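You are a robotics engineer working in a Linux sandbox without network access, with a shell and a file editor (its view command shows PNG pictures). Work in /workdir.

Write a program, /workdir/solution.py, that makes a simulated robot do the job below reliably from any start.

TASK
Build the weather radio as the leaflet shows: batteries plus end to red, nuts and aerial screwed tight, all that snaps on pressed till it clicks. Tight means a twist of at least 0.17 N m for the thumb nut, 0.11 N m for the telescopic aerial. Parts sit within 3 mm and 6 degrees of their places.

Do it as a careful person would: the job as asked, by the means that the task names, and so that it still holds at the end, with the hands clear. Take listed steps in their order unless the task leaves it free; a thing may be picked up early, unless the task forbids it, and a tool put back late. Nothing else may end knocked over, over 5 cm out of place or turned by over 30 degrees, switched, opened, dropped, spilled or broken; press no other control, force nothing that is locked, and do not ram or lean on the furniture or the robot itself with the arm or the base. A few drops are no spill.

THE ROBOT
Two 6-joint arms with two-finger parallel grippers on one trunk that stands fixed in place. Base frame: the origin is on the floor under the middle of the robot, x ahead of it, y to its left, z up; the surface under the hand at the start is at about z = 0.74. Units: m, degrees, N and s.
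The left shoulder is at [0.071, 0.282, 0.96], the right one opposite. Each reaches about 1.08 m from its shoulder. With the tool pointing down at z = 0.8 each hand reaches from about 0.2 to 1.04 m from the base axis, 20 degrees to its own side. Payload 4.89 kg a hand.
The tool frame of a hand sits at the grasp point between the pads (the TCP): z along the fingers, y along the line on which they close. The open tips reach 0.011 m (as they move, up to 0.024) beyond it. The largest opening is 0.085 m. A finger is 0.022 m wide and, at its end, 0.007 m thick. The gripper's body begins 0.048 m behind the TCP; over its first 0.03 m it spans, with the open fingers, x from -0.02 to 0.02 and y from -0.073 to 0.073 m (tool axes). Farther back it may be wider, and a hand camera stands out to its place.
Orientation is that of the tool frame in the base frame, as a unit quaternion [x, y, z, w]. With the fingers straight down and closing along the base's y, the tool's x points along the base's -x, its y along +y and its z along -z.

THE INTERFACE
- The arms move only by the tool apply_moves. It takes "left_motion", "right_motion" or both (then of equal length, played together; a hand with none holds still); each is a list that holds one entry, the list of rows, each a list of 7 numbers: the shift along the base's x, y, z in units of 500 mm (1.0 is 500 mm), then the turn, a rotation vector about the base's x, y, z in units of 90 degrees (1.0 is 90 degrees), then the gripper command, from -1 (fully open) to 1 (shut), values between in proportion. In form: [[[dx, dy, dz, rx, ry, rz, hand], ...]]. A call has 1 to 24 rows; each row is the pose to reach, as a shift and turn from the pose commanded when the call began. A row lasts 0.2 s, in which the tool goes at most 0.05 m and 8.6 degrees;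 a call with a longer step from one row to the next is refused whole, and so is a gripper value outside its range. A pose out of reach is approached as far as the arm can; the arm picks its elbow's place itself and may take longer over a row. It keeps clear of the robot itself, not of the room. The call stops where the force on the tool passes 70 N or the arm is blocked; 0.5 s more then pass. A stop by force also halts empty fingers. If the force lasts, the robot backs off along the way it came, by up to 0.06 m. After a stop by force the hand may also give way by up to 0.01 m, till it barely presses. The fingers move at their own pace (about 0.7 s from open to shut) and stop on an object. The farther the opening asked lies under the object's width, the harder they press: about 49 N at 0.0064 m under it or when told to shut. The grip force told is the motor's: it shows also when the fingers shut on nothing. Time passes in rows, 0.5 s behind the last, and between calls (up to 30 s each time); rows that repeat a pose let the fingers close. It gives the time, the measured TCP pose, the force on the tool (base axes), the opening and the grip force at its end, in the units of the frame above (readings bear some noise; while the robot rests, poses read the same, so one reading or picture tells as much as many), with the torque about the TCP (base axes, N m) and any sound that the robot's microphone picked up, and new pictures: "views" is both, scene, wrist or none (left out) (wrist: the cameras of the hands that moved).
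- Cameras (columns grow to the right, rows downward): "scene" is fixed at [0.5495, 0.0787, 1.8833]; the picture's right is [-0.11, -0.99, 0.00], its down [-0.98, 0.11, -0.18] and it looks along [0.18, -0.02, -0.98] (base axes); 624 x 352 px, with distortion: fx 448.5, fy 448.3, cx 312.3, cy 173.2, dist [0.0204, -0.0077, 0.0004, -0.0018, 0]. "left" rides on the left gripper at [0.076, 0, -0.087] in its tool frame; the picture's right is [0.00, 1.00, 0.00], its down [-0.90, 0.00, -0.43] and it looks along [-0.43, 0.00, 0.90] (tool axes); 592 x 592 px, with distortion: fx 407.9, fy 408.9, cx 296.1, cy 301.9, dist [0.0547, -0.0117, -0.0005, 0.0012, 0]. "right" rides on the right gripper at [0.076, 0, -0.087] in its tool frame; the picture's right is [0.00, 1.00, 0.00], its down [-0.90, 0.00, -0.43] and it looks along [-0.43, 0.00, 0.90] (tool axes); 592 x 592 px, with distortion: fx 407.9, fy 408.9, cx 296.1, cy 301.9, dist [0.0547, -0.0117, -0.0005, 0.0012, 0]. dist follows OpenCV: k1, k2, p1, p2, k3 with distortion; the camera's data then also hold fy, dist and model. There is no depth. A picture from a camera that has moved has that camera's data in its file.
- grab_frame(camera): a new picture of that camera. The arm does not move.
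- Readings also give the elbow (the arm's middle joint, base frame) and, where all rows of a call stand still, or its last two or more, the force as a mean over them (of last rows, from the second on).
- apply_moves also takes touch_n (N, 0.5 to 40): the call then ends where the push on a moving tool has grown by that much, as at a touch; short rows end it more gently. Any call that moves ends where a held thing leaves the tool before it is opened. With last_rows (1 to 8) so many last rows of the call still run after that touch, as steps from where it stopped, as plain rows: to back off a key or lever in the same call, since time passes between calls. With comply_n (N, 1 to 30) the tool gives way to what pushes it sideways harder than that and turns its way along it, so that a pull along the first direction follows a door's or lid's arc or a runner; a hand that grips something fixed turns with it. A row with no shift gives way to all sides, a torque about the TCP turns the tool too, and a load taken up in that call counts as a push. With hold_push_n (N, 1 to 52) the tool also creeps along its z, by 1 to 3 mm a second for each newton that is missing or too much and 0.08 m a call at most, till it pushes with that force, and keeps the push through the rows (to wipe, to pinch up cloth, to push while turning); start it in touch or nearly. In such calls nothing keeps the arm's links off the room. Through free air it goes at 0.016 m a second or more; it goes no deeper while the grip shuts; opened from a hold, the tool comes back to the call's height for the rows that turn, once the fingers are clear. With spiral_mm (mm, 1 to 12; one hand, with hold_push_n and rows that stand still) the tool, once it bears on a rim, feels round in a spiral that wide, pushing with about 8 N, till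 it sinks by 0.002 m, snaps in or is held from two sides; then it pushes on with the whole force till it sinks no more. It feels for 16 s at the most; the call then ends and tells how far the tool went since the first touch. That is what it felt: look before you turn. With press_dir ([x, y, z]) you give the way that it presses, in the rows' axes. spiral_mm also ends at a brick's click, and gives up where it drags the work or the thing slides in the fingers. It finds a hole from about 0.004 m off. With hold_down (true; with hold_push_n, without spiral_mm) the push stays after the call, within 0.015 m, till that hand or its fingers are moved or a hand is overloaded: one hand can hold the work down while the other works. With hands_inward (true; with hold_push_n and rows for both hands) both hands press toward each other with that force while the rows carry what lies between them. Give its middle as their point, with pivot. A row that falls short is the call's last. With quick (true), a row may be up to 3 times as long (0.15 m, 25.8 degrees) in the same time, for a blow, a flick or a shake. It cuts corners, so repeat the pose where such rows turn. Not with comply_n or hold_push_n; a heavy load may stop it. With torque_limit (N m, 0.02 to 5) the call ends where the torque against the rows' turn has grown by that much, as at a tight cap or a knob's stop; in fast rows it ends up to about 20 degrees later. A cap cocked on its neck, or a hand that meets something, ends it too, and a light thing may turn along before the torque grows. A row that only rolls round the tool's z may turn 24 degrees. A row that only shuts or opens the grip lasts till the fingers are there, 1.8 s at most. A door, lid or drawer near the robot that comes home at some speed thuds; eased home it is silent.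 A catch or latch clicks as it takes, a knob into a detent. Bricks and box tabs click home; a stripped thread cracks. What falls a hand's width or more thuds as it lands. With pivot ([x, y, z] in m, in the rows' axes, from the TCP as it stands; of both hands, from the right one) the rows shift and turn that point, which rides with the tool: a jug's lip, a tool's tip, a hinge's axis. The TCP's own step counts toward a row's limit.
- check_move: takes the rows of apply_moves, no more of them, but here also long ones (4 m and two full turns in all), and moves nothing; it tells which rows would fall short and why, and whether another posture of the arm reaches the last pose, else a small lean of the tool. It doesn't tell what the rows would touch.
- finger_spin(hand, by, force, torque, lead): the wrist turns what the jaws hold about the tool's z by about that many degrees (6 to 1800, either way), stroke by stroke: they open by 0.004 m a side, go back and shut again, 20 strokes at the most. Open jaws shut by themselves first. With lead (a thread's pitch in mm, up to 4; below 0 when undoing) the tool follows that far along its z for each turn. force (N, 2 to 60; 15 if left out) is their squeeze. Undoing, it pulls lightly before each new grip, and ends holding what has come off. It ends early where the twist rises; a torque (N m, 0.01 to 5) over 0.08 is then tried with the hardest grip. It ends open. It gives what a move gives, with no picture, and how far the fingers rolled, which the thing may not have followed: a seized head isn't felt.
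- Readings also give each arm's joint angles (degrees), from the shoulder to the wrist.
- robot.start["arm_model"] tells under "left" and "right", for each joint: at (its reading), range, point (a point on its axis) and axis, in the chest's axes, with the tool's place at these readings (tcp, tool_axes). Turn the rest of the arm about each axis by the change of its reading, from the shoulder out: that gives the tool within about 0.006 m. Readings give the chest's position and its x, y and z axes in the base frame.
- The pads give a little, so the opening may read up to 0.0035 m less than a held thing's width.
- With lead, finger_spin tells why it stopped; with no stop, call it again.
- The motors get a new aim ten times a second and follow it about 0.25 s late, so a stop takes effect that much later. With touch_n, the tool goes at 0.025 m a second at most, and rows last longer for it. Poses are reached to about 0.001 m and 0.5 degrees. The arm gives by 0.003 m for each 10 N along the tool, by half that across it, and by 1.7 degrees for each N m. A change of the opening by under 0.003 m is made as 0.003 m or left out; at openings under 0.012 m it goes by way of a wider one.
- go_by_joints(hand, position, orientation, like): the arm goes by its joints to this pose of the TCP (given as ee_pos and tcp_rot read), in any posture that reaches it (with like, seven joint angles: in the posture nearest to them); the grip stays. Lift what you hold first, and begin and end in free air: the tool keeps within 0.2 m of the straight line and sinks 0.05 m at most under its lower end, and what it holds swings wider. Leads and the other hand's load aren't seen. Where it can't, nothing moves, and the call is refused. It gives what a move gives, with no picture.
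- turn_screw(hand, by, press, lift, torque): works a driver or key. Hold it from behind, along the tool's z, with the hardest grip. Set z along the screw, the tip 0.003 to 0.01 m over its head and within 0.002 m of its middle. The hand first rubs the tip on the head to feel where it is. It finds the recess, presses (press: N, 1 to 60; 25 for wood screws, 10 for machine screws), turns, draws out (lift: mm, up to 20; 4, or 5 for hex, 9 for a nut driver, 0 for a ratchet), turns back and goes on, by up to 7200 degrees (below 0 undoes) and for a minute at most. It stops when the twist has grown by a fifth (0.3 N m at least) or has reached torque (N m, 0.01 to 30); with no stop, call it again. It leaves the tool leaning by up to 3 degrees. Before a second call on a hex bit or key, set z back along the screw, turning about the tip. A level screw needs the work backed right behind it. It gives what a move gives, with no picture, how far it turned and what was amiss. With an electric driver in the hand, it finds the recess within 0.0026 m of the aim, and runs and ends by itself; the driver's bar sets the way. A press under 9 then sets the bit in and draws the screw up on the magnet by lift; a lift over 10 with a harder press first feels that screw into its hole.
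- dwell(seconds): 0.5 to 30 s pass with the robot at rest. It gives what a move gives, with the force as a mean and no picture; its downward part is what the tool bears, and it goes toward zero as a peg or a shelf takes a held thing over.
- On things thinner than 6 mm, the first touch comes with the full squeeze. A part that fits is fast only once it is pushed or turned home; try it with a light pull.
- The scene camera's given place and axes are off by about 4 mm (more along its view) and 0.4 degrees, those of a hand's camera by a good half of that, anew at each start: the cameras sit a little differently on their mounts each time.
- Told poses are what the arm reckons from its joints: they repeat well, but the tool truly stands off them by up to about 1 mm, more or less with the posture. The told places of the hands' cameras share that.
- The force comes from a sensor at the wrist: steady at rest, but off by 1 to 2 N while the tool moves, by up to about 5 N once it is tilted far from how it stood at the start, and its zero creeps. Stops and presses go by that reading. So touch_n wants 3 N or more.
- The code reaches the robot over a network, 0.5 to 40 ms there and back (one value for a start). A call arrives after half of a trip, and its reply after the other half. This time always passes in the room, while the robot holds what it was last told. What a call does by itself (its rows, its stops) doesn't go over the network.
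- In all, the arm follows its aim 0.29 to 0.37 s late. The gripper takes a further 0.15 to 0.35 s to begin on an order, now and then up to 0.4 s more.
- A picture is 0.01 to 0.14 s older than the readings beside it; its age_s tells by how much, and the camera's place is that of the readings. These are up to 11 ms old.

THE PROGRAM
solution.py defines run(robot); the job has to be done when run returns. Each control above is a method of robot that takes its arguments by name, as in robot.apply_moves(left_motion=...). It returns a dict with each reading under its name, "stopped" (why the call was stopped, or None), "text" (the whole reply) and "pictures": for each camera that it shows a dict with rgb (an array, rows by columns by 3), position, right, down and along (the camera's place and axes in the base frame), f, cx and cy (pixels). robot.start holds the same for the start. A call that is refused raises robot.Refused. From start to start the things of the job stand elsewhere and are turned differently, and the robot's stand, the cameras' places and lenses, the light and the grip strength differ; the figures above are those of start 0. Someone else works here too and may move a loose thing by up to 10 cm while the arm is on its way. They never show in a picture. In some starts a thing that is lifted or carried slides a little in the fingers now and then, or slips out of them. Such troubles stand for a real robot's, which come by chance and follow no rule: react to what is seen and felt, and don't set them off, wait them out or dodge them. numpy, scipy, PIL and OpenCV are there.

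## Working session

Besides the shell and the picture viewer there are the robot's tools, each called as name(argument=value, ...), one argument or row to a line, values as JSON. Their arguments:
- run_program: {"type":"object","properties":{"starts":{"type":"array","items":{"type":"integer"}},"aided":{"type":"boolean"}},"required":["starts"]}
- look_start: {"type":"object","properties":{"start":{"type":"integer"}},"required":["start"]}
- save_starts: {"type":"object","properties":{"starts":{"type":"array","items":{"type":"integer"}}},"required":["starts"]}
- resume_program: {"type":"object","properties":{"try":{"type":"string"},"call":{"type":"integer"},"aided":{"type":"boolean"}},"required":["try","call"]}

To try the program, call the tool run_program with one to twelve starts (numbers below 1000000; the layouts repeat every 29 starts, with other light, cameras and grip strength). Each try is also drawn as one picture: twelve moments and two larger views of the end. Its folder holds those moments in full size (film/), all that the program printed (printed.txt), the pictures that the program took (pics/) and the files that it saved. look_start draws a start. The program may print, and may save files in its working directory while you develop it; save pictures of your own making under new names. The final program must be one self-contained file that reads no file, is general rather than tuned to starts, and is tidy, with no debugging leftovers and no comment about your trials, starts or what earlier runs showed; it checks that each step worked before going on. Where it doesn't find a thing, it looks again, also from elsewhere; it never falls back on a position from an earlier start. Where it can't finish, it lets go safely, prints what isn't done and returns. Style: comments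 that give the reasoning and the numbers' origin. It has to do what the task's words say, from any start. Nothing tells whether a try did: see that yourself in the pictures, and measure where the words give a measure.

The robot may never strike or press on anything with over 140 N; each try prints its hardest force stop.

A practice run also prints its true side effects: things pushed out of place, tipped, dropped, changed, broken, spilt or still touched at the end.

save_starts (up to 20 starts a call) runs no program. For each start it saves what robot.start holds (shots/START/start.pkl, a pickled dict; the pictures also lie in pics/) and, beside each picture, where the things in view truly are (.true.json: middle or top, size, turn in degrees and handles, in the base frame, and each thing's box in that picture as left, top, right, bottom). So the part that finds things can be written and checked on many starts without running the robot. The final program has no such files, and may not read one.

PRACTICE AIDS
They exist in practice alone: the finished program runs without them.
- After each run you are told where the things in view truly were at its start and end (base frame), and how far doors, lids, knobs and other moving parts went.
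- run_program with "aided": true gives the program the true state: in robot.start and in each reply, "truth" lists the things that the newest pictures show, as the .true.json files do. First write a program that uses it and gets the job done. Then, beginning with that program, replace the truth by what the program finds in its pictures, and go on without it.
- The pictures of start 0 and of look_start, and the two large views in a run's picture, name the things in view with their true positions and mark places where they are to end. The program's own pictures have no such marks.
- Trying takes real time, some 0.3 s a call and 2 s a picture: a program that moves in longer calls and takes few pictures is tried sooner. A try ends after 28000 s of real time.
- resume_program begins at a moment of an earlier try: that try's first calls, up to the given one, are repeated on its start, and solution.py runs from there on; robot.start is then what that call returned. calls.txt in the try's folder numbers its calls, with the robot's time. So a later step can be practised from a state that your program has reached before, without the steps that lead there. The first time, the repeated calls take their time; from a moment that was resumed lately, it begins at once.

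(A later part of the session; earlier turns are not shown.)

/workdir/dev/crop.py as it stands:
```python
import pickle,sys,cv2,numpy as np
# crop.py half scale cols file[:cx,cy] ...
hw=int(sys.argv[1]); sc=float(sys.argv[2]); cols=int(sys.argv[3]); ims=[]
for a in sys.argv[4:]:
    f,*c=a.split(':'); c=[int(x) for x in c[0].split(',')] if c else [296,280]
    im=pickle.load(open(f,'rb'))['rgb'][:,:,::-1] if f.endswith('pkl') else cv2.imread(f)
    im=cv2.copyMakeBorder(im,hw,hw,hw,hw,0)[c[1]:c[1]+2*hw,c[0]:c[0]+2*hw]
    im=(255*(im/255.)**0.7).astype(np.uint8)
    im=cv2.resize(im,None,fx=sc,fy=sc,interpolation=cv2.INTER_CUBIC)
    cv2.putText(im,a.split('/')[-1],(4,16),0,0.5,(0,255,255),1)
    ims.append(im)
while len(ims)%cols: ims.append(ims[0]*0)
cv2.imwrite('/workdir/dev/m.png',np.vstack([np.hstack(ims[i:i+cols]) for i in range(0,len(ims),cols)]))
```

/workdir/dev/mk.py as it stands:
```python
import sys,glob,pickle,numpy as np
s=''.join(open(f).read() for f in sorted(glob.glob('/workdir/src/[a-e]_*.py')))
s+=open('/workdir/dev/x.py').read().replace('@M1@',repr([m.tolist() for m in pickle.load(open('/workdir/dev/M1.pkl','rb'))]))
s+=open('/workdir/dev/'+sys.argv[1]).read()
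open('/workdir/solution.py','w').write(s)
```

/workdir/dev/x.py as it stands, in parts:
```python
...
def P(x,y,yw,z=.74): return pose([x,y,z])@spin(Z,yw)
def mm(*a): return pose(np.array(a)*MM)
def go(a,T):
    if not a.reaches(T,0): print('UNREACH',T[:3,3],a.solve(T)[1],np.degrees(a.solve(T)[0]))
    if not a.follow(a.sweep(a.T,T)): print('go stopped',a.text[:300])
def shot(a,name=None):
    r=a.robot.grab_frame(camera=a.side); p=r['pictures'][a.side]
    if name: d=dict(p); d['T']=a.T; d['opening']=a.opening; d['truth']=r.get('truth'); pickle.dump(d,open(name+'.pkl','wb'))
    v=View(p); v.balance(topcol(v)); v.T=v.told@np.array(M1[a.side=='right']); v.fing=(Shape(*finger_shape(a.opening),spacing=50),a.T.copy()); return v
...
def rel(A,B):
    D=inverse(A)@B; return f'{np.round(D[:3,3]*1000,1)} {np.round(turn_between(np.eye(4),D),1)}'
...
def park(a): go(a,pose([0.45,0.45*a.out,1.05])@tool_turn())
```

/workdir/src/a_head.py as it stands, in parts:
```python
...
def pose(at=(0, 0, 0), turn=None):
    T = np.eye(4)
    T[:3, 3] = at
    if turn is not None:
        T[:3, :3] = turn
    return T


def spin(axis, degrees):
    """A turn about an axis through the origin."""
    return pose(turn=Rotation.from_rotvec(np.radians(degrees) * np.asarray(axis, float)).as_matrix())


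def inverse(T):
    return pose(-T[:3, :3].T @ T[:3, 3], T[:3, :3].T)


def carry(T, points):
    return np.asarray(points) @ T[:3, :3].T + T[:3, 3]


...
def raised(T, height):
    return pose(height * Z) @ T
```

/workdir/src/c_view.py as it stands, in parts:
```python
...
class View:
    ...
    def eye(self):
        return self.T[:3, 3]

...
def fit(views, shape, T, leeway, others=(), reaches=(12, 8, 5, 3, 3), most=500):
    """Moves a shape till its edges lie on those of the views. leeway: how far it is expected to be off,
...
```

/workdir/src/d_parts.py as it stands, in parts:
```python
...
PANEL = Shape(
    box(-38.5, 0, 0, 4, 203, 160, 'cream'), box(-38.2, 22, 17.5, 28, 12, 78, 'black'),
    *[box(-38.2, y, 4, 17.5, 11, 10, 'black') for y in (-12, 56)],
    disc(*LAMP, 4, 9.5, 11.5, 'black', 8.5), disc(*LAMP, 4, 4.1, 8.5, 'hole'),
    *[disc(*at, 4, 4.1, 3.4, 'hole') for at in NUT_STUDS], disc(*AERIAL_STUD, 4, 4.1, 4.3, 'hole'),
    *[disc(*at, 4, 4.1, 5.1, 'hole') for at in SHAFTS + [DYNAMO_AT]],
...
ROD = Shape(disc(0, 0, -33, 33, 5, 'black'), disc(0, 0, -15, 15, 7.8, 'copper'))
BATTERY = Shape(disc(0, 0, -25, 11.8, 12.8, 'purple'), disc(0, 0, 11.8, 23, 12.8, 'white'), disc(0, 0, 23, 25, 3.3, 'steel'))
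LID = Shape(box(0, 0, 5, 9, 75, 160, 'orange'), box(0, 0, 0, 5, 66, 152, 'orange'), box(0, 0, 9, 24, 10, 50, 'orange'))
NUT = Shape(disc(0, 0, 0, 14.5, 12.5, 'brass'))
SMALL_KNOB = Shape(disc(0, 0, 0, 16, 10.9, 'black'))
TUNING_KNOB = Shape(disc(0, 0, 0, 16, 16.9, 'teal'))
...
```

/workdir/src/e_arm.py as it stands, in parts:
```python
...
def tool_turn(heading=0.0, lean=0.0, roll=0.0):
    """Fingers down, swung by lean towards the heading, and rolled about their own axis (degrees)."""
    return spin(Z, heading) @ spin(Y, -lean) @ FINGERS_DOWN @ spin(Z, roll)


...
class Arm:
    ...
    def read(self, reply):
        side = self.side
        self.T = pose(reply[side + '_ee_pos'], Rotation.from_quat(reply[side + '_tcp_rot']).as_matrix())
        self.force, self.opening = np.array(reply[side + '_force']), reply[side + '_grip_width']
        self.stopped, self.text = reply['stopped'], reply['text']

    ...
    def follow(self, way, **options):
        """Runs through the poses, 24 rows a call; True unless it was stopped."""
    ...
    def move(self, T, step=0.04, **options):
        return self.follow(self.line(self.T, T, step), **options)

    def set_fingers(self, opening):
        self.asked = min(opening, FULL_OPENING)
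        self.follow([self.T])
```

View /workdir/dev/m.png

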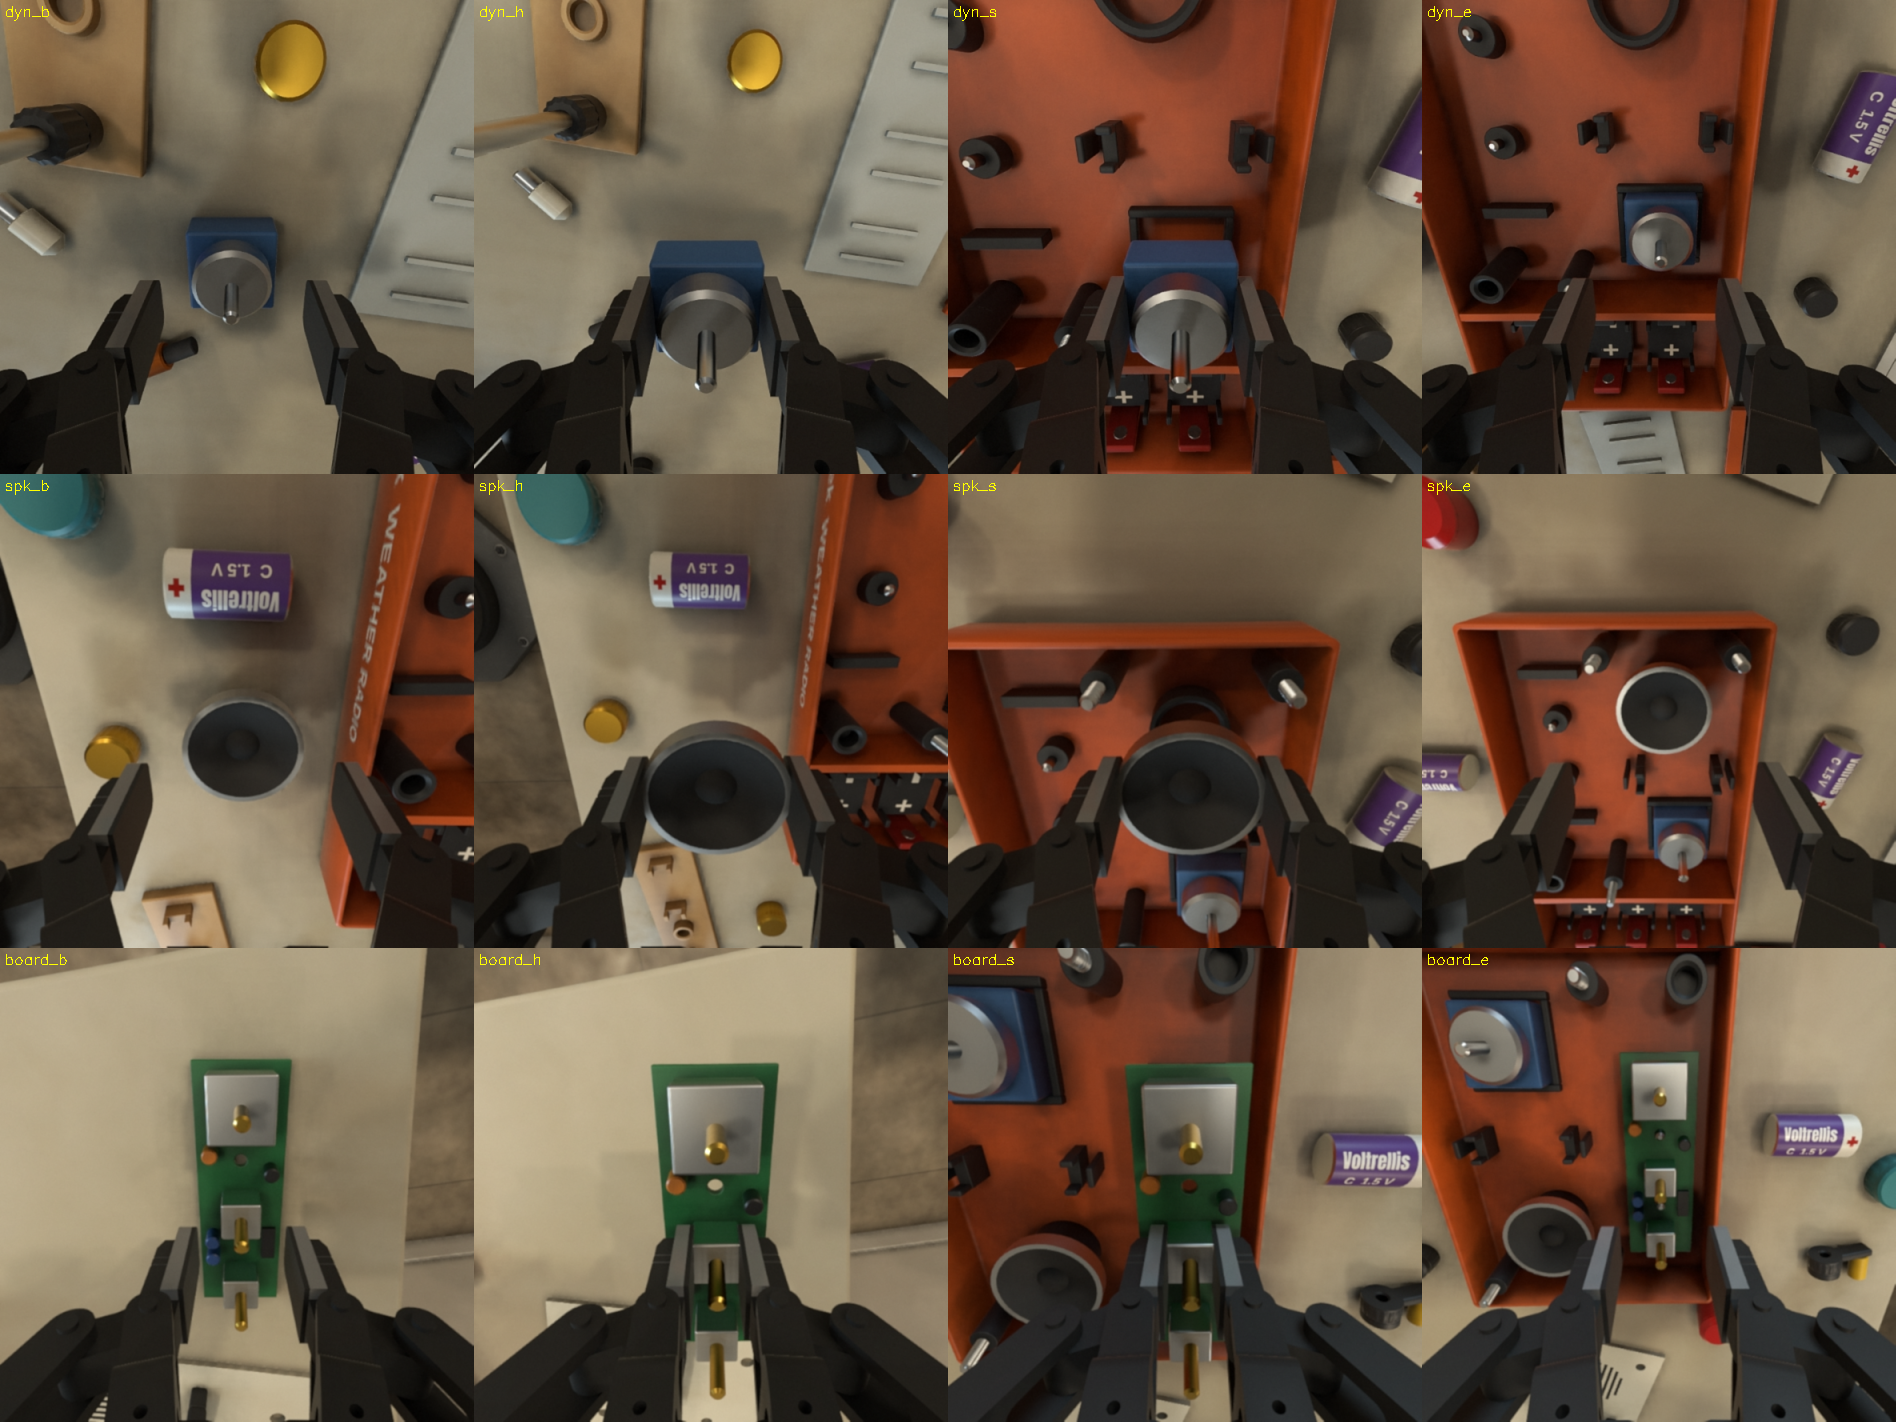

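View /workdir/runs/008_start0/film.png

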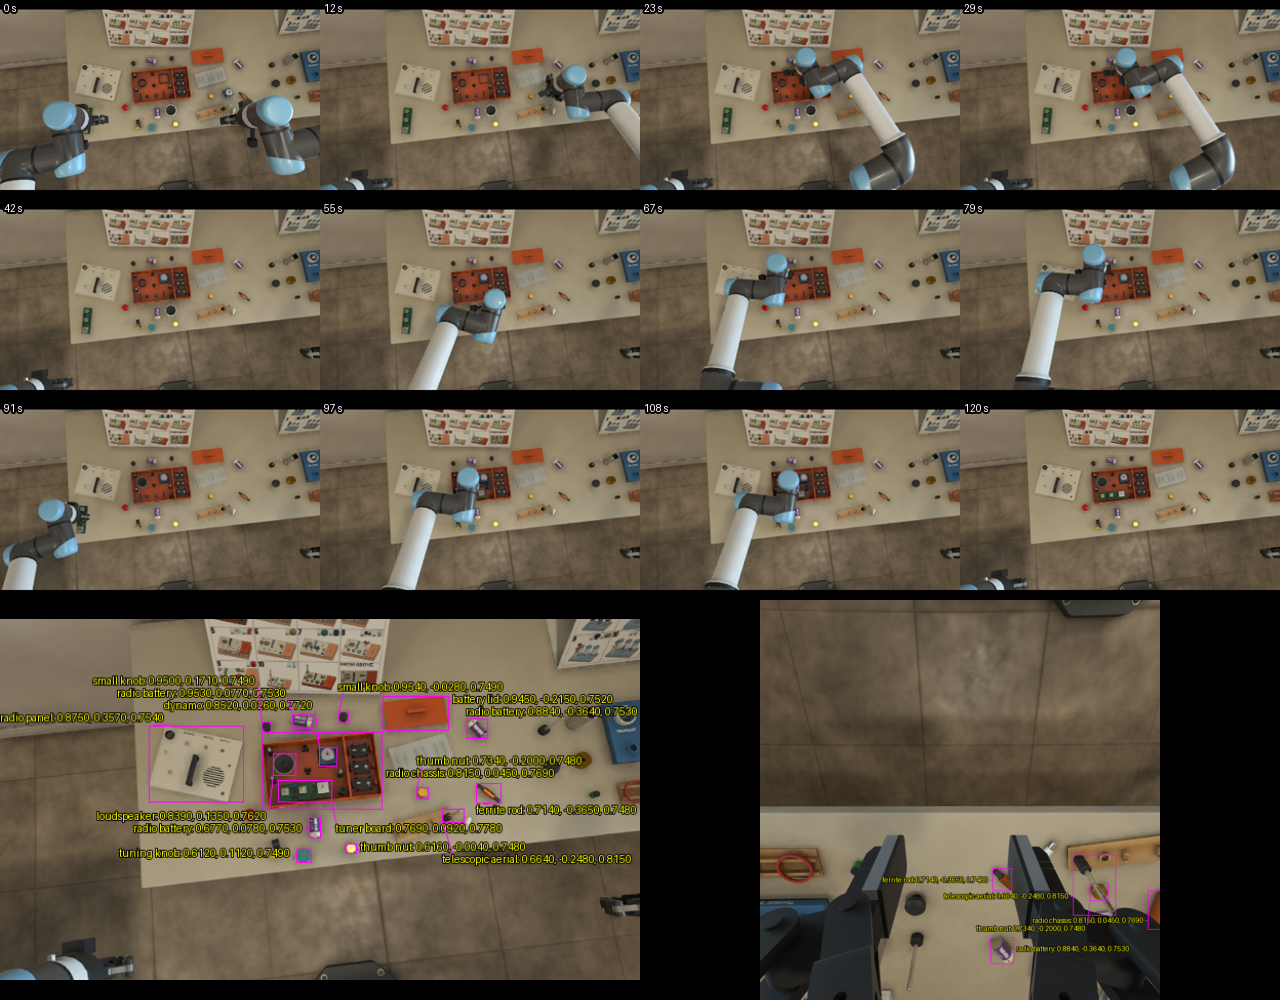

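```bash
cd /workdir; cat >> dev/x.py <<'E'
KNOWN=('time_s','left_','right_','chest','left joints','right joints')
def st(a,tag,ref=None):
    snd=[l[:230].replace('the force on the tool changed by as much as was asked; the commanded pose now lies on the row\'s line, as far along as the tool got','touch') for l in a.text.split('\n') if l and not l.startswith(KNOWN)]
    p=a.T[:3,3] if ref is None else carry(inverse(ref),a.T[:3,3])
    tq=[l.split(': ')[1] for l in a.text.split('\n') if l.startswith(a.side+'_wrist_torque')]
    print(f'  {tag}: {np.round(p*1000,1)} F {a.force} tq {tq[0]} w {a.opening}',*snd)
def relax(a,ref=None):
    for k in range(5):
        f=-a.force@a.T[:3,2]
        if f<2: break
        a.move(a.T@pose([0,0,-f/2200]),0.005); st(a,'relax',ref)
def truth(a,name,near):
    t=a.robot.grab_frame(camera=a.side).get('truth'); t=t['things'] if isinstance(t,dict) else t
    t=[x for x in t if x['name']==name]
    return min(t,key=lambda x:np.linalg.norm(np.array(x['centre'][:2])-near)) if t else None
FLAT=[.01,.01,.001,1e-4,1e-4,.1]
def pick(a,name,shape,F,K,G,w,leeway=FLAT,up=0.07):
    """F: rest frame; part = F@K; tool = F@G"""
    print(name); a.asked=w
    go(a,raised(F@G,up+0.03)); a.move(raised(F@G,up)); v=shot(a,name+'_a')
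    a.move(raised(F@G,0.03)); v2=shot(a,name+'_b')
    T2,sh=fit([v,v2],shape,F@K,leeway,[v.fing]); print('  fit',rel(F,T2@inverse(K)),round(sh,2)); F=T2@inverse(K)
    a.move(F@G,0.008); a.set_fingers(0); st(a,'grip'); H=inverse(a.T)@F@K
    a.move(raised(a.T,0.03),0.01); a.move(raised(a.T,up-0.03)); v=shot(a,name+'_h')
    T2,sh=fit([v],shape,a.T@H,[.003,.003,.003,.05,.05,.05],[v.fing]); print('  inhand',rel(H,inverse(a.T)@T2),round(sh,2))
def place(a,name,S,wrel,forces=(8,15,25,40),high=0.08,over=0.025,pull=True,**kw):
    ref=pose(S[:3,3])
    go(a,raised(S,high)); a.move(raised(S,over)); shot(a,name+'_s')
    a.move(raised(S,-0.004),0.003,touch_n=4); st(a,'touch',ref)
    for f in forces:
        a.follow([a.T]*6,hold_push_n=f,**kw); st(a,f'push {f}',ref)
    relax(a,ref)
    if pull:
        a.move(raised(a.T,0.003),0.001,touch_n=4); st(a,'pull',ref)
        a.move(raised(S,-0.004),0.003,touch_n=5); st(a,'down',ref); relax(a,ref)
    a.set_fingers(wrel); st(a,'open',ref); a.move(raised(a.T,0.07)); shot(a,name+'_e')
C=P(.8150,.0445,-90.2)
E
cat > dev/e3.py <<'E'
def run(robot):
    L,R=Arm(robot,'left'),Arm(robot,'right')
    LY=spin(Y,90); CY=[.01,.01,.002,.1,.1,.1]
    G=mm(0,0,19.6)@tool_turn(0,8,0); G=tool_turn(0,8,0)@mm(0,0,-19.6)
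    pick(R,'rod',ROD,P(.714,-.365,44,.748),LY,G,0.035)
    place(R,'rod',C@mm(-34.3,34,26.5)@spin(Z,90)@G,0.023,high=0.06,forces=(8,15,25))
    G=tool_turn(0,0,0)@mm(0,0,-18)
    pick(R,'bat3',BATTERY,P(.884,-.364,33,.753),LY,G,0.045)
    place(R,'bat3',C@mm(102,43.2,26.7)@G,0.032,forces=(8,15,25))
    park(R)
    G=tool_turn(180,0,0)@mm(0,0,-18)
    pick(L,'bat2',BATTERY,P(.677,.078,178,.753),LY,G,0.045)
    place(L,'bat2',C@mm(102,-43.2,26.7)@G,0.032,forces=(8,15,25))
    G=tool_turn(0,0,0)@mm(0,0,-18)
    pick(L,'bat1',BATTERY,P(.953,.077,-106,.753),LY,spin(X,12)@G,0.045,up=0.06)
    place(L,'bat1',C@mm(102,0,26.7)@G,0.032,forces=(8,15,25))
    G=mm(-38.2,22,38)@tool_turn(-90)
    pick(L,'panel',PANEL,P(.875,.357,72)@mm(38.5,0,0),np.eye(4),G,0.04,up=0.1)
    place(L,'panel',C@mm(0,0,42)@G,0.03,high=0.06)
    park(L)
    go(R,P(.85,-.2,0,.95)@tool_turn())
    t=truth(R,'battery lid',np.array([.9,-.2])); print(t)
    G=mm(0,0,36)@tool_turn(90)
    pick(R,'lid',LID,P(*t['centre'][:2],t['yaw']),np.eye(4),G,0.04)
    p=np.array([0.62,-0.05,1.05]); go(R,P(.8,-.2,90,.95)@tool_turn()); go(R,pose(p)@tool_turn(-45))
    def look(a,target,dist,hd,elev):
        Rm=tool_turn(hd,90-elev-25.5)[:3,:3]; cam=target-dist*Rm@[-0.4305,0,0.9026]; go(a,pose(cam-Rm@[0.076,0,-0.087],Rm))
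    look(L,p-[0,0,.025],0.27,-45,0);look(L,p-[0,0,.025],0.2,-45,0); shot(L,'lid_s1'); go(R,pose(p)@tool_turn(45)); shot(L,'lid_s2')
    look(L,p-[0,0,.025],0.2,-45,-45); shot(L,'lid_u'); look(L,p-[0,0,.025],0.3,-45,0); park(L)
    place(R,'lid',C@mm(102.5,0,37)@G,0.03,high=0.06)
    park(R)
E
python dev/mk.py e3.py; python -c "import solution"
```

```text
(no output)
```

resume_program(
  try="008_start0",
  call=81,
  aided=true,
)

```text
start 0: the program ran to its end; ended at 351 s after 163 calls; force stops 0; side effects: none; picture: runs/009_start0/film.png
truly, at the start (base frame, m): radio chassis middle [0.815, 0.045, 0.769], turned -90.0 degrees; loudspeaker middle [0.684, 0.011, 0.756], turned -25.0 degrees; dynamo middle [0.741, -0.285, 0.766], turned 19.0 degrees; tuner board middle [0.684, 0.426, 0.76], turned 171.0 degrees; radio panel middle [0.875, 0.357, 0.754], turned 72.0 degrees; ferrite rod middle [0.714, -0.365, 0.748], turned 44.0 degrees; radio battery middle [0.953, 0.077, 0.753], turned -106.0 degrees; radio battery middle [0.677, 0.078, 0.753], turned 178.0 degrees; radio battery middle [0.884, -0.364, 0.753], turned 33.0 degrees; battery lid middle [0.945, -0.215, 0.752], turned 0.0 degrees; thumb nut middle [0.616, -0.004, 0.748], turned -154.0 degrees; thumb nut middle [0.734, -0.2, 0.748], turned 36.0 degrees; telescopic aerial middle [0.664, -0.248, 0.815], turned -80.0 degrees; small knob middle [0.954, -0.028, 0.749], turned -105.0 degrees; small knob middle [0.95, 0.171, 0.749], turned -15.0 degrees; tuning knob middle [0.612, 0.112, 0.749], turned 38.0 degrees
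truly, at the end (base frame, m): radio chassis middle [0.815, 0.045, 0.769], turned -90.0 degrees; tuner board middle [0.769, 0.093, 0.778], turned -91.0 degrees; radio panel middle [0.815, 0.083, 0.796], turned -90.0 degrees; battery lid middle [0.814, -0.056, 0.789], turned -90.0 degrees; thumb nut middle [0.616, -0.004, 0.748], turned -154.0 degrees; thumb nut middle [0.734, -0.2, 0.748], turned 36.0 degrees; telescopic aerial middle [0.664, -0.248, 0.815], turned -80.0 degrees; small knob middle [0.954, -0.028, 0.749], turned -105.0 degrees; small knob middle [0.95, 0.171, 0.749], turned -15.0 degrees; tuning knob middle [0.612, 0.112, 0.749], turned 38.0 degrees; winding crank middle [0.637, 0.18, 0.749], turned -173.0 degrees; alert lamp middle [0.647, -0.299, 0.747], turned 150.0 degrees; lamp dome middle [0.725, 0.232, 0.753], turned -76.0 degrees; check valve middle [0.68, -0.625, 0.751], turned -90.0 degrees; pump knob middle [0.76, -0.53, 0.754], turned -90.0 degrees; parts rest middle [0.654, -0.19, 0.75], turned -80.0 degrees
ouch
  down: [ 0.4  0.6 -1.7] F [0.  1.2 0.7] tq [-0.01, -0.03, -0.01] w 0.0248 stopped in row 1 (left hand): touch
  open: [ 0.2 -0.3 -1.8] F [-0.3 -0.1  0.6] tq [0.0, -0.01, -0.02] w 0.0316
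panel
  fit [ 0.7 -0.6 -0. ] [-0.  -0.  -0.5] 0.88
  grip: [854.5 365.1 777.6] F [-0.4 -0.1  0.7] tq [0.1, -0.01, 0.0] w 0.012
  inhand [-0.2  0.1  0. ] [-0.2  0.1 -0.1] 0.87
  touch: [ 0.1  0.1 -0.3] F [-0.5 -0.1  0.7] tq [0.02, 0.16, -0.02] w 0.012 stopped in row 10 (left hand): touch
  push 8: [ 0.2 -0.  -0.4] F [-0.1  0.4  4.9] tq [-0.03, -0.43, 0.08] w 0.012
  push 15: [ 0.4 -0.1 -0.5] F [ 0.2  0.3 13. ] tq [-0.05, 0.49, 0.03] w 0.012
  push 25: [ 0.5 -0.2 -0.6] F [-5.9  2.1 23.9] tq [0.1, 0.53, 0.03] w 0.012
  push 40: [ 0.5 -0.2 -0.7] F [-7.5  3.1 38.1] tq [0.06, 0.04, 0.04] w 0.012
  relax: [ 0.4 -0.2 -0.8] F [ 1.1 -0.1  9.4] tq [0.06, 0.49, 0.0] w 0.012
  relax: [-0.2 -0.2 -0.7] F [-0.5 -0.3  0.6] tq [0.16, -0.11, 0.03] w 0.012
  pull: [0.2 0.1 1.4] F [-0.2 -0.2 -1.4] tq [0.02, -0.02, 0.02] w 0.012
  down: [-0.2  0.1 -1. ] F [-0.6  0.4  1.1] tq [0.17, 0.04, 0.04] w 0.012 stopped in row 2 (left hand): touch
  open: [-0.1  0.1 -0.9] F [ 0.  -0.2  0.3] tq [0.04, 0.03, 0.01] w 0.03
{'name': 'battery lid', 'centre': [0.945, -0.215, 0.752], 'size': [0.075, 0.16, 0.024], 'yaw': 0.0, 'tilt': 0, 'foot_top_z': [0.74, 0.764]}
lid
  fit [ 0.1 -1.2 -0.4] [ 0.   0.  -0.2] 0.85
  grip: [ 945.5 -215.8  775.9] F [-0.1 -0.1  0.3] tq [0.0, 0.0, -0.01] w 0.0099
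  inhand [ 0.7  0.1 -0.1] [ 0.2  0.  -0.3] 0.94
UNREACH [0.56004839 0.00995161 0.9842617 ] -1.0 [-17.68827774  56.55274317 111.53665943 111.72961932 -25.62717713
   9.78036336]
  touch: [ 0.5 -0.4  5.5] F [ 0.  -0.3  0. ] tq [0.03, -0.03, 0.01] w 0.0099 stopped in row 10 (right hand): touch
  push 8: [0.3 1.  3.7] F [-1.1  0.7  4.2] tq [0.11, 0.02, 0.02] w 0.0099
  push 15: [0.5 0.5 2.6] F [-3.1  0.3 14.8] tq [0.15, 0.09, 0.02] w 0.0099
  push 25: [0.2 0.9 1.6] F [-6.2 -1.  24.5] tq [0.1, 0.18, 0.02] w 0.0099 heard: snap
  push 40: [0.3 0.9 1.6] F [-10.2  -2.5  39.1] tq [0.02, 0.33, 0.02] w 0.0099
  relax: [0.3 0.9 1.6] F [-2.   1.   8.1] tq [0.12, -0.05, 0.03] w 0.0099
  relax: [0.3 0.9 1.6] F [-0.2  2.5  0.8] tq [0.12, -0.18, 0.03] w 0.0099
  pull: [0.3 0.9 1.6] F [0.2 2.6 0.7] tq [0.11, -0.14, 0.03] w 0.0099 stopped in row 4 (right hand): touch
  down: [0.3 0.9 1.6] F [0.2 1.1 1.1] tq [-0.04, -0.01, 0.0] w 0.0099 stopped in row 2 (right hand): touch
  open: [ 0.1 -0.3  1.8] F [0.2 0.  0.5] tq [0.0, 0.03, -0.01] w 0.03
```

```bash
cd /workdir; head -75 runs/009_start0/printed.txt; cd dev; python crop.py 200 0.9 5 ../runs/009_start0/{rod_s,rod_e,bat3_s,bat3_e,bat1_e,panel_s,panel_e,lid_s1,lid_s2,lid_u,lid_s,lid_e,lid_a,bat3_a,bat1_a}.pkl
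```

```text
rod
  fit [-0.5 -0.4 -1. ] [ 0.   0.  -0.4] 0.92
  grip: [ 711.5 -367.   766.1] F [-0.3  0.3  0.5] tq [-0.07, -0.04, 0.0] w 0.0155
  inhand [-0.5  1.1  0.5] [-0.1  0.5 -0. ] 0.87
  touch: [ 0.2 -0.2 -0.3] F [0.3 0.  1.7] tq [-0.03, 0.1, 0.02] w 0.0155 stopped in row 10 (right hand): touch
  push 8: [ 1.5  0.  -0.5] F [-1.  -0.7  7.5] tq [-0.07, 0.22, 0.02] w 0.0155
  push 15: [ 1.7  0.  -0.6] F [-3.2 -1.9 13. ] tq [-0.06, -0.19, 0.0] w 0.0155
  push 25: [ 1.7  0.  -0.7] F [-10.   -4.9  23.9] tq [-0.11, 0.15, 0.0] w 0.0155
  relax: [ 1.4  0.  -0.7] F [ 0.7 -0.4  4.1] tq [-0.05, -0.13, 0.01] w 0.0155
  relax: [ 0.4 -0.1 -0.4] F [ 0.3 -0.4  1.7] tq [-0.06, -0.02, -0.01] w 0.0155
  pull: [ 0.3 -0.1  1.8] F [0.  0.2 0.4] tq [-0.06, 0.06, -0.01] w 0.0155
  down: [ 0.4 -0.1 -0.8] F [-0.4  0.3  1.4] tq [-0.1, 0.01, -0.01] w 0.0155 stopped in row 2 (right hand): touch
  open: [ 0.4 -0.1 -0.9] F [-0.1  0.6  0.8] tq [-0.08, 0.02, -0.01] w 0.0228
bat3
  fit [ 0.4 -0.3 -0.9] [ 0.  0. -0.] 0.61
  grip: [ 884.4 -364.2  770.5] F [ 0.2 -0.3  0.6] tq [0.03, 0.04, 0.01] w 0.0252
  inhand [ 0.3 -0.   0.5] [ 0.4  0.8 -0. ] 0.55
  touch: [ 0.4 -0.8  8.3] F [-0.1 -0.8 -1.8] tq [0.05, 0.01, 0.02] w 0.0252 stopped in row 8 (right hand): touch
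  push 8: [ 0.7 -0.7  3.6] F [-1.3 -3.8  3. ] tq [-0.01, 0.05, 0.01] w 0.0252
  push 15: [ 0.7 -0.7 -0.3] F [-1.9 -4.3 14.4] tq [-0.13, 0.08, -0.16] w 0.0252 heard: snap
  push 25: [ 0.9 -0.6 -0.7] F [-4.7 -5.6 23.5] tq [-0.08, 0.1, -0.01] w 0.0252
  relax: [ 0.9 -0.7 -0.7] F [ 0.7 -3.3  5.9] tq [-0.09, 0.0, -0.01] w 0.0252
  relax: [ 0.9 -0.7 -0.7] F [ 2.8 -0.4  0.7] tq [-0.08, -0.08, 0.0] w 0.0252
  pull: [ 0.4 -0.8 -0.7] F [-0.3 -0.3 -0.1] tq [-0.14, 0.0, -0.02] w 0.0252 stopped in row 4 (right hand): touch
  down: [ 0.4 -0.8 -0.7] F [ 0.4 -0.4  1. ] tq [-0.14, 0.04, -0.02] w 0.0252 stopped in row 2 (right hand): touch
  open: [ 0.5  0.3 -0.6] F [ 0.2 -0.4  0.6] tq [0.04, 0.03, 0.01] w 0.0316
bat2
  fit [ 0.2  0.3 -0.8] [ 0.   0.  -0.2] 0.77
  grip: [676.4  78.1 770.3] F [-0.3 -0.3  0.5] tq [0.05, -0.01, 0.02] w 0.0256
  inhand [ 0.6 -0.2 -0.7] [ 0.   1.9 -0. ] 0.57
  touch: [0.9 0.3 6.4] F [ 0.7 -0.3 -0.9] tq [0.03, -0.02, 0.01] w 0.0256 stopped in row 9 (left hand): touch
  push 8: [0.8 0.5 1.1] F [ 1.7 -0.2  2.5] tq [0.05, -0.08, 0.02] w 0.0256
  push 15: [ 0.6  0.4 -0.3] F [-0.6  1.5 14.4] tq [0.18, -0.03, 0.04] w 0.0256 heard: snap
  push 25: [ 0.9  0.2 -5. ] F [-1.9  2.1 19.5] tq [0.08, -0.01, 0.03] w 0.0252
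  relax: [ 0.9  0.3 -5.4] F [ 2.4 -0.3  3.6] tq [-0.04, -0.09, 0.03] w 0.0252
  relax: [ 0.9  0.3 -5.4] F [ 4.1 -0.8  0. ] tq [-0.04, -0.05, 0.01] w 0.0252
  pull: [-0.1  0.6 -5.2] F [-0.6  0.2 -1.2] tq [0.04, -0.07, 0.0] w 0.0252 stopped in row 4 (left hand): touch
  down: [-0.1  0.4 -5. ] F [-0.8  2.7 -1.6] tq [-0.04, -0.07, 0.01] w 0.0252
  open: [ 0.1 -0.6 -3.9] F [-0.3 -0.3  0.2] tq [0.05, -0.04, 0.01] w 0.0316
bat1
  fit [ 0.5  0.2 -1.1] [-0.   0.   0.5] 0.58
  grip: [949.1  77.8 769.1] F [ 0.2 -0.1  0.7] tq [0.03, 0.03, 0.0] w 0.0248
  inhand [-0.1  0.   0.2] [ 0.1  1.4 -0. ] 0.7
  touch: [0.2 0.7 6.3] F [-0.1  0.4 -1. ] tq [0.04, 0.0, -0.03] w 0.0248 stopped in row 9 (left hand): touch
  push 8: [-0.1  0.4  2. ] F [-4.2  4.1  2.8] tq [0.09, 0.03, 0.01] w 0.0248
  push 15: [ 0.3  0.6 -1.6] F [-8.   6.4 14.4] tq [0.09, 0.03, -0.03] w 0.0248 heard: snap
  push 25: [ 0.4  0.5 -1.7] F [-10.9   8.   24.5] tq [0.11, 0.08, -0.01] w 0.0248
  relax: [ 0.4  0.5 -1.7] F [-2.   3.8  3.2] tq [0.05, -0.09, -0.05] w 0.0248
  relax: [ 0.4  0.5 -1.7] F [-1.   3.6  1.4] tq [0.04, -0.01, -0.04] w 0.0248
  pull: [ 0.3  0.6 -1.7] F [-0.3  0.8 -0.7] tq [0.06, -0.06, -0.02] w 0.0248 stopped in row 4 (left hand): touch
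  down: [ 0.4  0.6 -1.7] F [0.  1.2 0.7] tq [-0.01, -0.03, -0.01] w 0.0248 stopped in row 1 (left hand): touch
  open: [ 0.2 -0.3 -1.8] F [-0.3 -0.1  0.6] tq [0.0, -0.01, -0.02] w 0.0316
panel
  fit [ 0.7 -0.6 -0. ] [-0.  -0.  -0.5] 0.88
  grip: [854.5 365.1 777.6] F [-0.4 -0.1  0.7] tq [0.1, -0.01, 0.0] w 0.012
  inhand [-0.2  0.1  0. ] [-0.2  0.1 -0.1] 0.87
  touch: [ 0.1  0.1 -0.3] F [-0.5 -0.1  0.7] tq [0.02, 0.16, -0.02] w 0.012 stopped in row 10 (left hand): touch
  push 8: [ 0.2 -0.  -0.4] F [-0.1  0.4  4.9] tq [-0.03, -0.43, 0.08] w 0.012
  push 15: [ 0.4 -0.1 -0.5] F [ 0.2  0.3 13. ] tq [-0.05, 0.49, 0.03] w 0.012
  push 25: [ 0.5 -0.2 -0.6] F [-5.9  2.1 23.9] tq [0.1, 0.53, 0.03] w 0.012
  push 40: [ 0.5 -0.2 -0.7] F [-7.5  3.1 38.1] tq [0.06, 0.04, 0.04] w 0.012
  relax: [ 0.4 -0.2 -0.8] F [ 1.1 -0.1  9.4] tq [0.06, 0.49, 0.0] w 0.012
  relax: [-0.2 -0.2 -0.7] F [-0.5 -0.3  0.6] tq [0.16, -0.11, 0.03] w 0.012
  pull: [0.2 0.1 1.4] F [-0.2 -0.2 -1.4] tq [0.02, -0.02, 0.02] w 0.012
  down: [-0.2  0.1 -1. ] F [-0.6  0.4  1.1] tq [0.17, 0.04, 0.04] w 0.012 stopped in row 2 (left hand): touch
  open: [-0.1  0.1 -0.9] F [ 0.  -0.2  0.3] tq [0.04, 0.03, 0.01] w 0.03
{'name': 'battery lid', 'centre': [0.945, -0.215, 0.752], 'size': [0.075, 0.16, 0.024], 'yaw': 0.0, 'tilt': 0, 'foot_top_z': [0.74, 0.764]}
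lid
  fit [ 0.1 -1.2 -0.4] [ 0.   0.  -0.2] 0.85
  grip: [ 945.5 -215.8  775.9] F [-0.1 -0.1  0.3] tq [0.0, 0.0, -0.01] w 0.0099
  inhand [ 0.7  0.1 -0.1] [ 0.2  0.  -0.3] 0.94
UNREACH [0.56004839 0.00995161 0.9842617 ] -1.0 [-17.68827774  56.55274317 111.53665943 111.72961932 -25.62717713
   9.78036336]
  touch: [ 0.5 -0.4  5.5] F [ 0.  -0.3  0. ] tq [0.03, -0.03, 0.01] w 0.0099 stopped in row 10 (right hand): touch
  push 8: [0.3 1.  3.7] F [-1.1  0.7  4.2] tq [0.11, 0.02, 0.02] w 0.0099
```

View /workdir/dev/m.png

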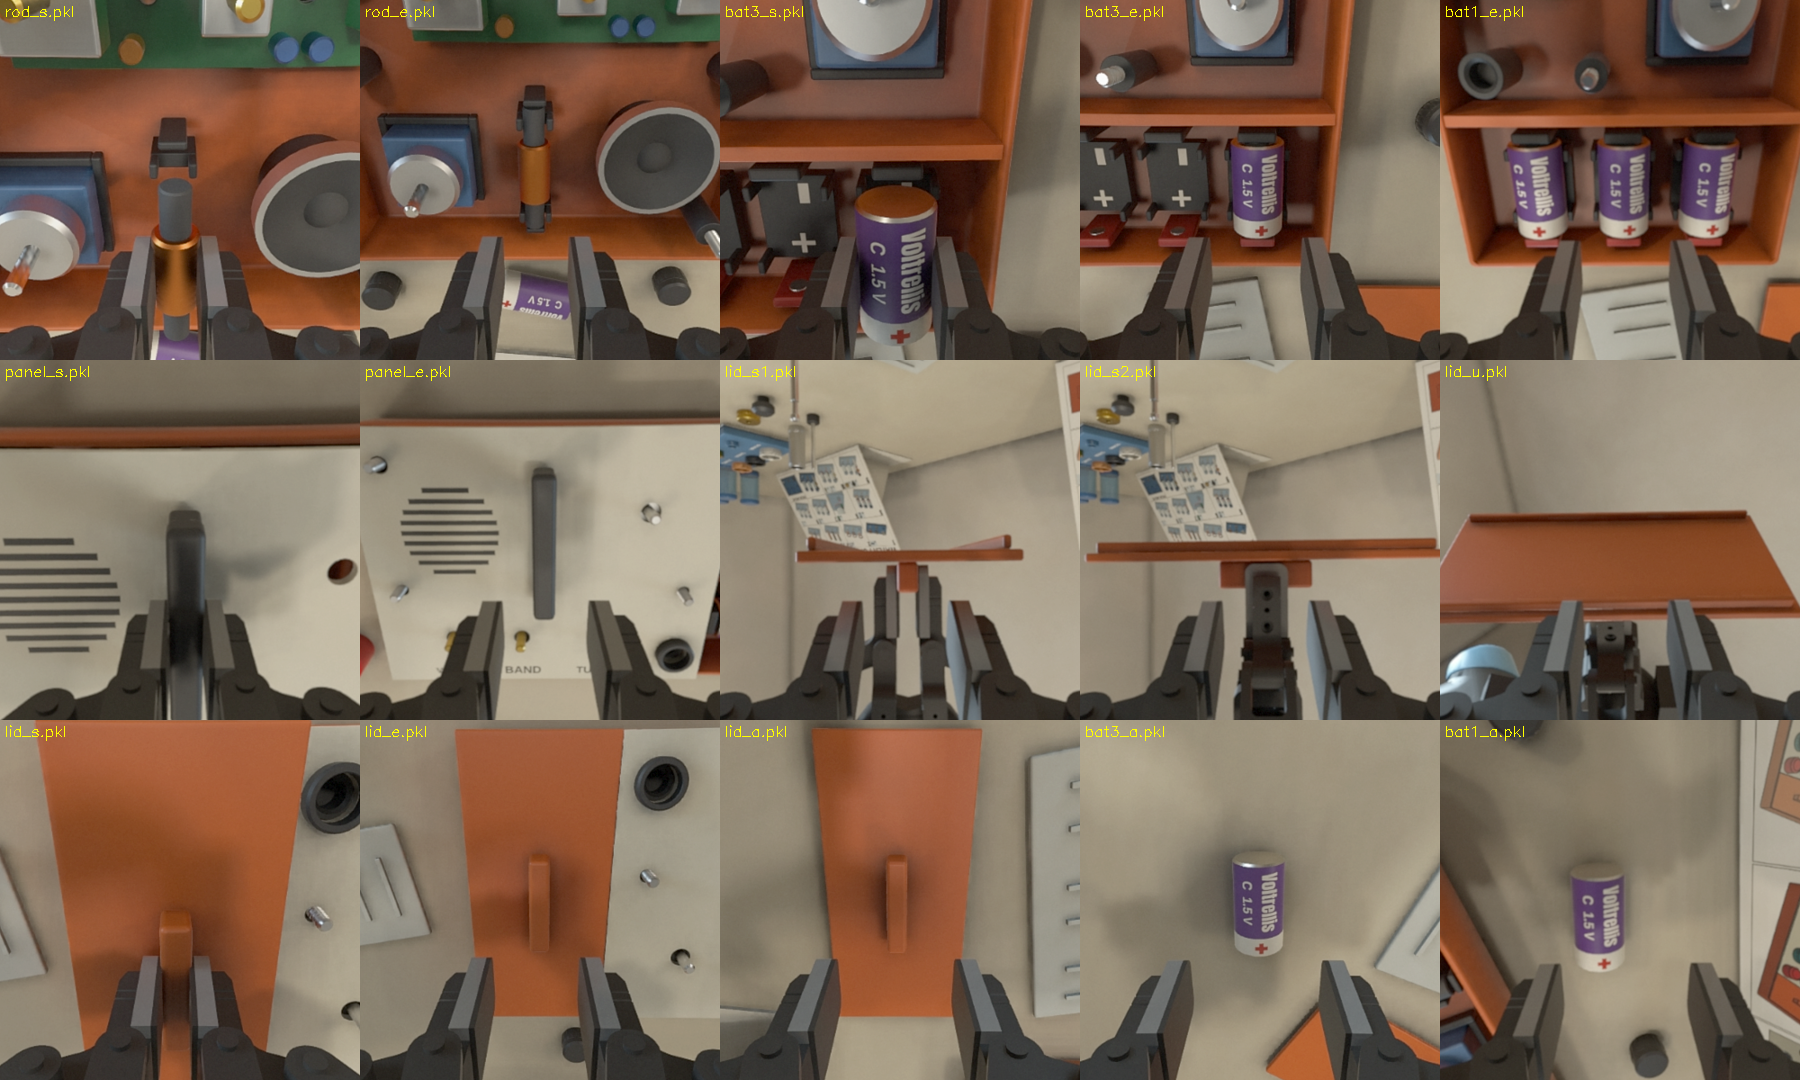

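```bash
cd /workdir; tail -3 runs/009_start0/calls.txt; cat > dev/e4.py <<'E'
def run(robot):
    L,R=Arm(robot,'left'),Arm(robot,'right'); I=np.eye(4); RD=[.01,.01,.001,1e-4,1e-4,1e-4]
    G=mm(0,0,27.5)@tool_turn(0)
    pick(R,'nut1',NUT,P(.734,-.2,20),I,G,0.045,RD)
    S=C@mm(45,-13,46)@spin(Z,200)@G; ref=pose(S[:3,3]); a=R
    go(a,raised(S,.07)); a.move(raised(S,.025)); shot(a,'nut1_s')
    a.move(raised(S,-0.004),0.003,touch_n=4); st(a,'touch',ref)
    a.follow([a.T]*6,hold_push_n=6); st(a,'push',ref)
    for k in range(3):
        a.follow([a.T@spin(Z,15*i) for i in range(1,5)],hold_push_n=6); st(a,'turn60',ref)
    relax(a,ref)
    for k in range(5):
        a.read(robot.finger_spin(hand='right',by=360,force=15,torque=0.22,lead=1.0)); st(a,'spin',ref); print(a.text if k==0 else '')
        t=truth(a,'thumb nut',S[:2,3]); print(t)
    a.asked=0.04; a.move(raised(a.T,.07)); shot(a,'nut1_e')
    park(R)
    G=mm(0,0,27.5)@tool_turn(0)
    pick(L,'nut2',NUT,P(.616,-.004,0),I,G,0.045,RD)
    S=C@mm(-122,-11,46)@spin(Z,90)@G; ref=pose(S[:3,3]); a=L
    go(a,raised(S,.07)); a.move(raised(S,.025)); shot(a,'nut2_s')
    a.move(raised(S,-0.004),0.003,touch_n=4); st(a,'touch',ref)
    for k in range(3):
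        a.read(robot.finger_spin(hand='left',by=1080,force=15,torque=0.22,lead=2.0)); st(a,'spin',ref)
        t=truth(a,'thumb nut',S[:2,3]); print(t)
    a.asked=0.04; a.move(raised(a.T,.07)); shot(a,'nut2_e')
    G=mm(0,0,27)@tool_turn(0)
    pick(L,'tk',TUNING_KNOB,P(.612,.112,90),I,G,0.05,RD)
    place(L,'tk',C@mm(-2,-46,48)@G,0.042,high=0.06)
    pick(L,'k1',SMALL_KNOB,P(.95,.171,-20),I,G,0.04,RD,up=0.06)
    place(L,'k1',C@mm(-52,-46,48)@spin(Z,90)@G,0.028,high=0.06)
    G=tool_turn(0,15)@mm(0,0,-27)@pose()
    G=mm(0,0,5)@tool_turn(0,15)@mm(0,0,-25)
    pick(L,'k2',SMALL_KNOB,P(.954,-.028,-25),I,G,0.04,RD,up=0.06)
    place(L,'k2',C@mm(-95,-46,48)@spin(Z,0)@G,0.028,high=0.06)
    park(L)
E
python dev/mk.py e4.py; python -c "import solution"
```

```text
242 347.0 s apply_moves
243 347.0 s grab_frame
244 351.2 s apply_moves
```

resume_program(
  try="009_start0",
  call=244,
  aided=true,
)

```text
start 0: the program ran to its end; ended at 835 s after 130 calls; force stops 0; side effects: none; picture: runs/010_start0/film.png
truly, at the start (base frame, m): radio chassis middle [0.815, 0.045, 0.769], turned -90.0 degrees; loudspeaker middle [0.684, 0.011, 0.756], turned -25.0 degrees; dynamo middle [0.741, -0.285, 0.766], turned 19.0 degrees; tuner board middle [0.684, 0.426, 0.76], turned 171.0 degrees; radio panel middle [0.875, 0.357, 0.754], turned 72.0 degrees; ferrite rod middle [0.714, -0.365, 0.748], turned 44.0 degrees; radio battery middle [0.953, 0.077, 0.753], turned -106.0 degrees; radio battery middle [0.677, 0.078, 0.753], turned 178.0 degrees; radio battery middle [0.884, -0.364, 0.753], turned 33.0 degrees; battery lid middle [0.945, -0.215, 0.752], turned 0.0 degrees; thumb nut middle [0.616, -0.004, 0.748], turned -154.0 degrees;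 thumb nut middle [0.734, -0.2, 0.748], turned 36.0 degrees; telescopic aerial middle [0.664, -0.248, 0.815], turned -80.0 degrees; small knob middle [0.954, -0.028, 0.749], turned -105.0 degrees; small knob middle [0.95, 0.171, 0.749], turned -15.0 degrees; tuning knob middle [0.612, 0.112, 0.749], turned 38.0 degrees
truly, at the end (base frame, m): radio chassis middle [0.815, 0.045, 0.769], turned -90.0 degrees; dynamo middle [0.851, 0.026, 0.772], turned -1.0 degrees; tuner board middle [0.769, 0.093, 0.778], turned -90.0 degrees; radio panel middle [0.815, 0.083, 0.796], turned -90.0 degrees; battery lid middle [0.814, -0.056, 0.789], turned -90.0 degrees; thumb nut middle [0.804, 0.167, 0.794], turned 40.0 degrees; thumb nut middle [0.801, 0.0, 0.794], turned -50.0 degrees; telescopic aerial middle [0.664, -0.248, 0.815], turned -80.0 degrees; small knob middle [0.954, -0.028, 0.749], turned -105.0 degrees; small knob middle [0.769, 0.097, 0.796], turned 12.0 degrees; tuning knob middle [0.769, 0.047, 0.798], turned -148.0 degrees; winding crank middle [0.637, 0.18, 0.749], turned -173.0 degrees; alert lamp middle [0.647, -0.299, 0.747], turned 150.0 degrees; lamp dome middle [0.725, 0.232, 0.753], turned -76.0 degrees; check valve middle [0.68, -0.625, 0.751], turned -90.0 degrees; pump knob middle [0.76, -0.53, 0.754], turned -90.0 degrees
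.2 -0.4 -3.1] F [-0.5 -0.4 -0.3] tq [0.06, -0.06, 0.01] w 0.0332
  down: [ 0.3  0.7 -4. ] F [-0.4 -0.8 -0.4] tq [0.09, -0.07, 0.02] w 0.0332
  open: [ 0.3  0.6 -4. ] F [-0.7 -0.8 -0.2] tq [0.13, -0.1, 0.01] w 0.042
k1
UNREACH [0.95  0.171 0.857] -0.009395176911867642 [-7.29178111e+00  8.03097635e+01  0.00000000e+00  6.84482095e-15
 -1.54357879e-15 -1.27082189e+01]
  fit [-0.2  0.5 -0.4] [-0. -0.  0.] 0.85
  grip: [950.6 171.1 766.5] F [-0.3 -0.8  0. ] tq [0.13, -0.02, 0.02] w 0.022
  inhand [ 0.5  0.  -1. ] [-0.1 -0.1 -0. ] 0.92
  touch: [0.1 0.2 0.6] F [-0.2 -0.9  1. ] tq [0.14, -0.05, 0.04] w 0.022 stopped in row 10 (left hand): touch
  push 8: [0.5 0.1 0.6] F [-1.4 -0.2  8.1] tq [0.13, -0.04, 0.04] w 0.022
  push 15: [0.5 0.1 0.5] F [-1.8  0.3 15.4] tq [0.18, 0.0, 0.03] w 0.022
  push 25: [0.7 0.1 0.6] F [-4.6  1.5 24.7] tq [0.18, 0.05, 0.03] w 0.022
  push 40: [ 1.5  0.3 -5.8] F [-6.   3.2 39.5] tq [0.0, 0.21, -0.03] w 0.0216 heard: snap
  relax: [ 1.4  0.3 -5.7] F [ 3.6 -0.7  4.9] tq [-0.05, -0.14, 0.01] w 0.0216
  relax: [ 1.3  0.3 -5.7] F [ 4.9 -1.3  1. ] tq [-0.04, -0.22, -0.01] w 0.0216
  pull: [ 0.8  0.4 -3.9] F [ 2.9 -1.  -0.5] tq [0.08, -0.18, -0.01] w 0.0216 stopped in row 4 (left hand): touch
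  down: [ 0.8  0.2 -3.9] F [ 4.7  0.8 -0.8] tq [0.11, -0.29, -0.01] w 0.0216
  open: [ 0.1  0.4 -4.1] F [-0.4 -0.4 -0.2] tq [0.06, -0.04, 0.01] w 0.0284
k2
UNREACH [ 0.94813576 -0.02526546  0.85914815] -0.014693493214564035 [-18.45599441  82.58893561   0.          14.90663336  -1.69027845
  -6.32286137]
  fit [-0.   0.  -0.5] [-0. -0. -0.] 0.94
  grip: [941.9 -20.9 797.4] F [ 0.3 -0.3  0. ] tq [0.09, 0.07, -0.02] w 0.0
  inhand [ 0. -0.  0.] [-0. -0.  0.] 0.0
  touch: [-0.2 -0.   4.7] F [ 0.6 -0.7  0.4] tq [0.11, 0.06, -0.02] w 0.0 stopped in row 9 (left hand): touch
  push 8: [-0.1 -0.2  4.4] F [-1.6  2.3  8. ] tq [0.14, 0.08, -0.02] w 0.0
  push 15: [ 0.  -0.3  4.3] F [-3.   4.8 13.9] tq [0.17, 0.16, -0.04] w 0.0
  push 25: [ 0.1 -0.4  4.2] F [-5.8  7.5 24. ] tq [0.22, 0.18, -0.04] w 0.0
  push 40: [ 0.3 -0.3  4. ] F [-9.5 12.9 37.6] tq [0.24, 0.26, -0.07] w 0.0
  relax: [ 0.  -0.3  4.5] F [1.6 0.9 4.2] tq [0.16, 0.05, -0.01] w 0.0
  relax: [ 0.  -0.4  5. ] F [ 1.1 -0.5  0.6] tq [0.13, 0.1, -0.02] w 0.0
  pull: [-0.1 -0.7  7.7] F [ 0.9 -0.9 -0.2] tq [0.14, 0.12, -0.03] w 0.0
  down: [ 0.  -0.1  4.5] F [ 0.1 -1.1  0.7] tq [0.1, 0.03, 0.0] w 0.0 stopped in row 4 (left hand): touch
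  open: [-0.9 -0.   4.8] F [ 0.5 -0.8 -0.4] tq [0.08, 0.06, 0.02] w 0.028
```

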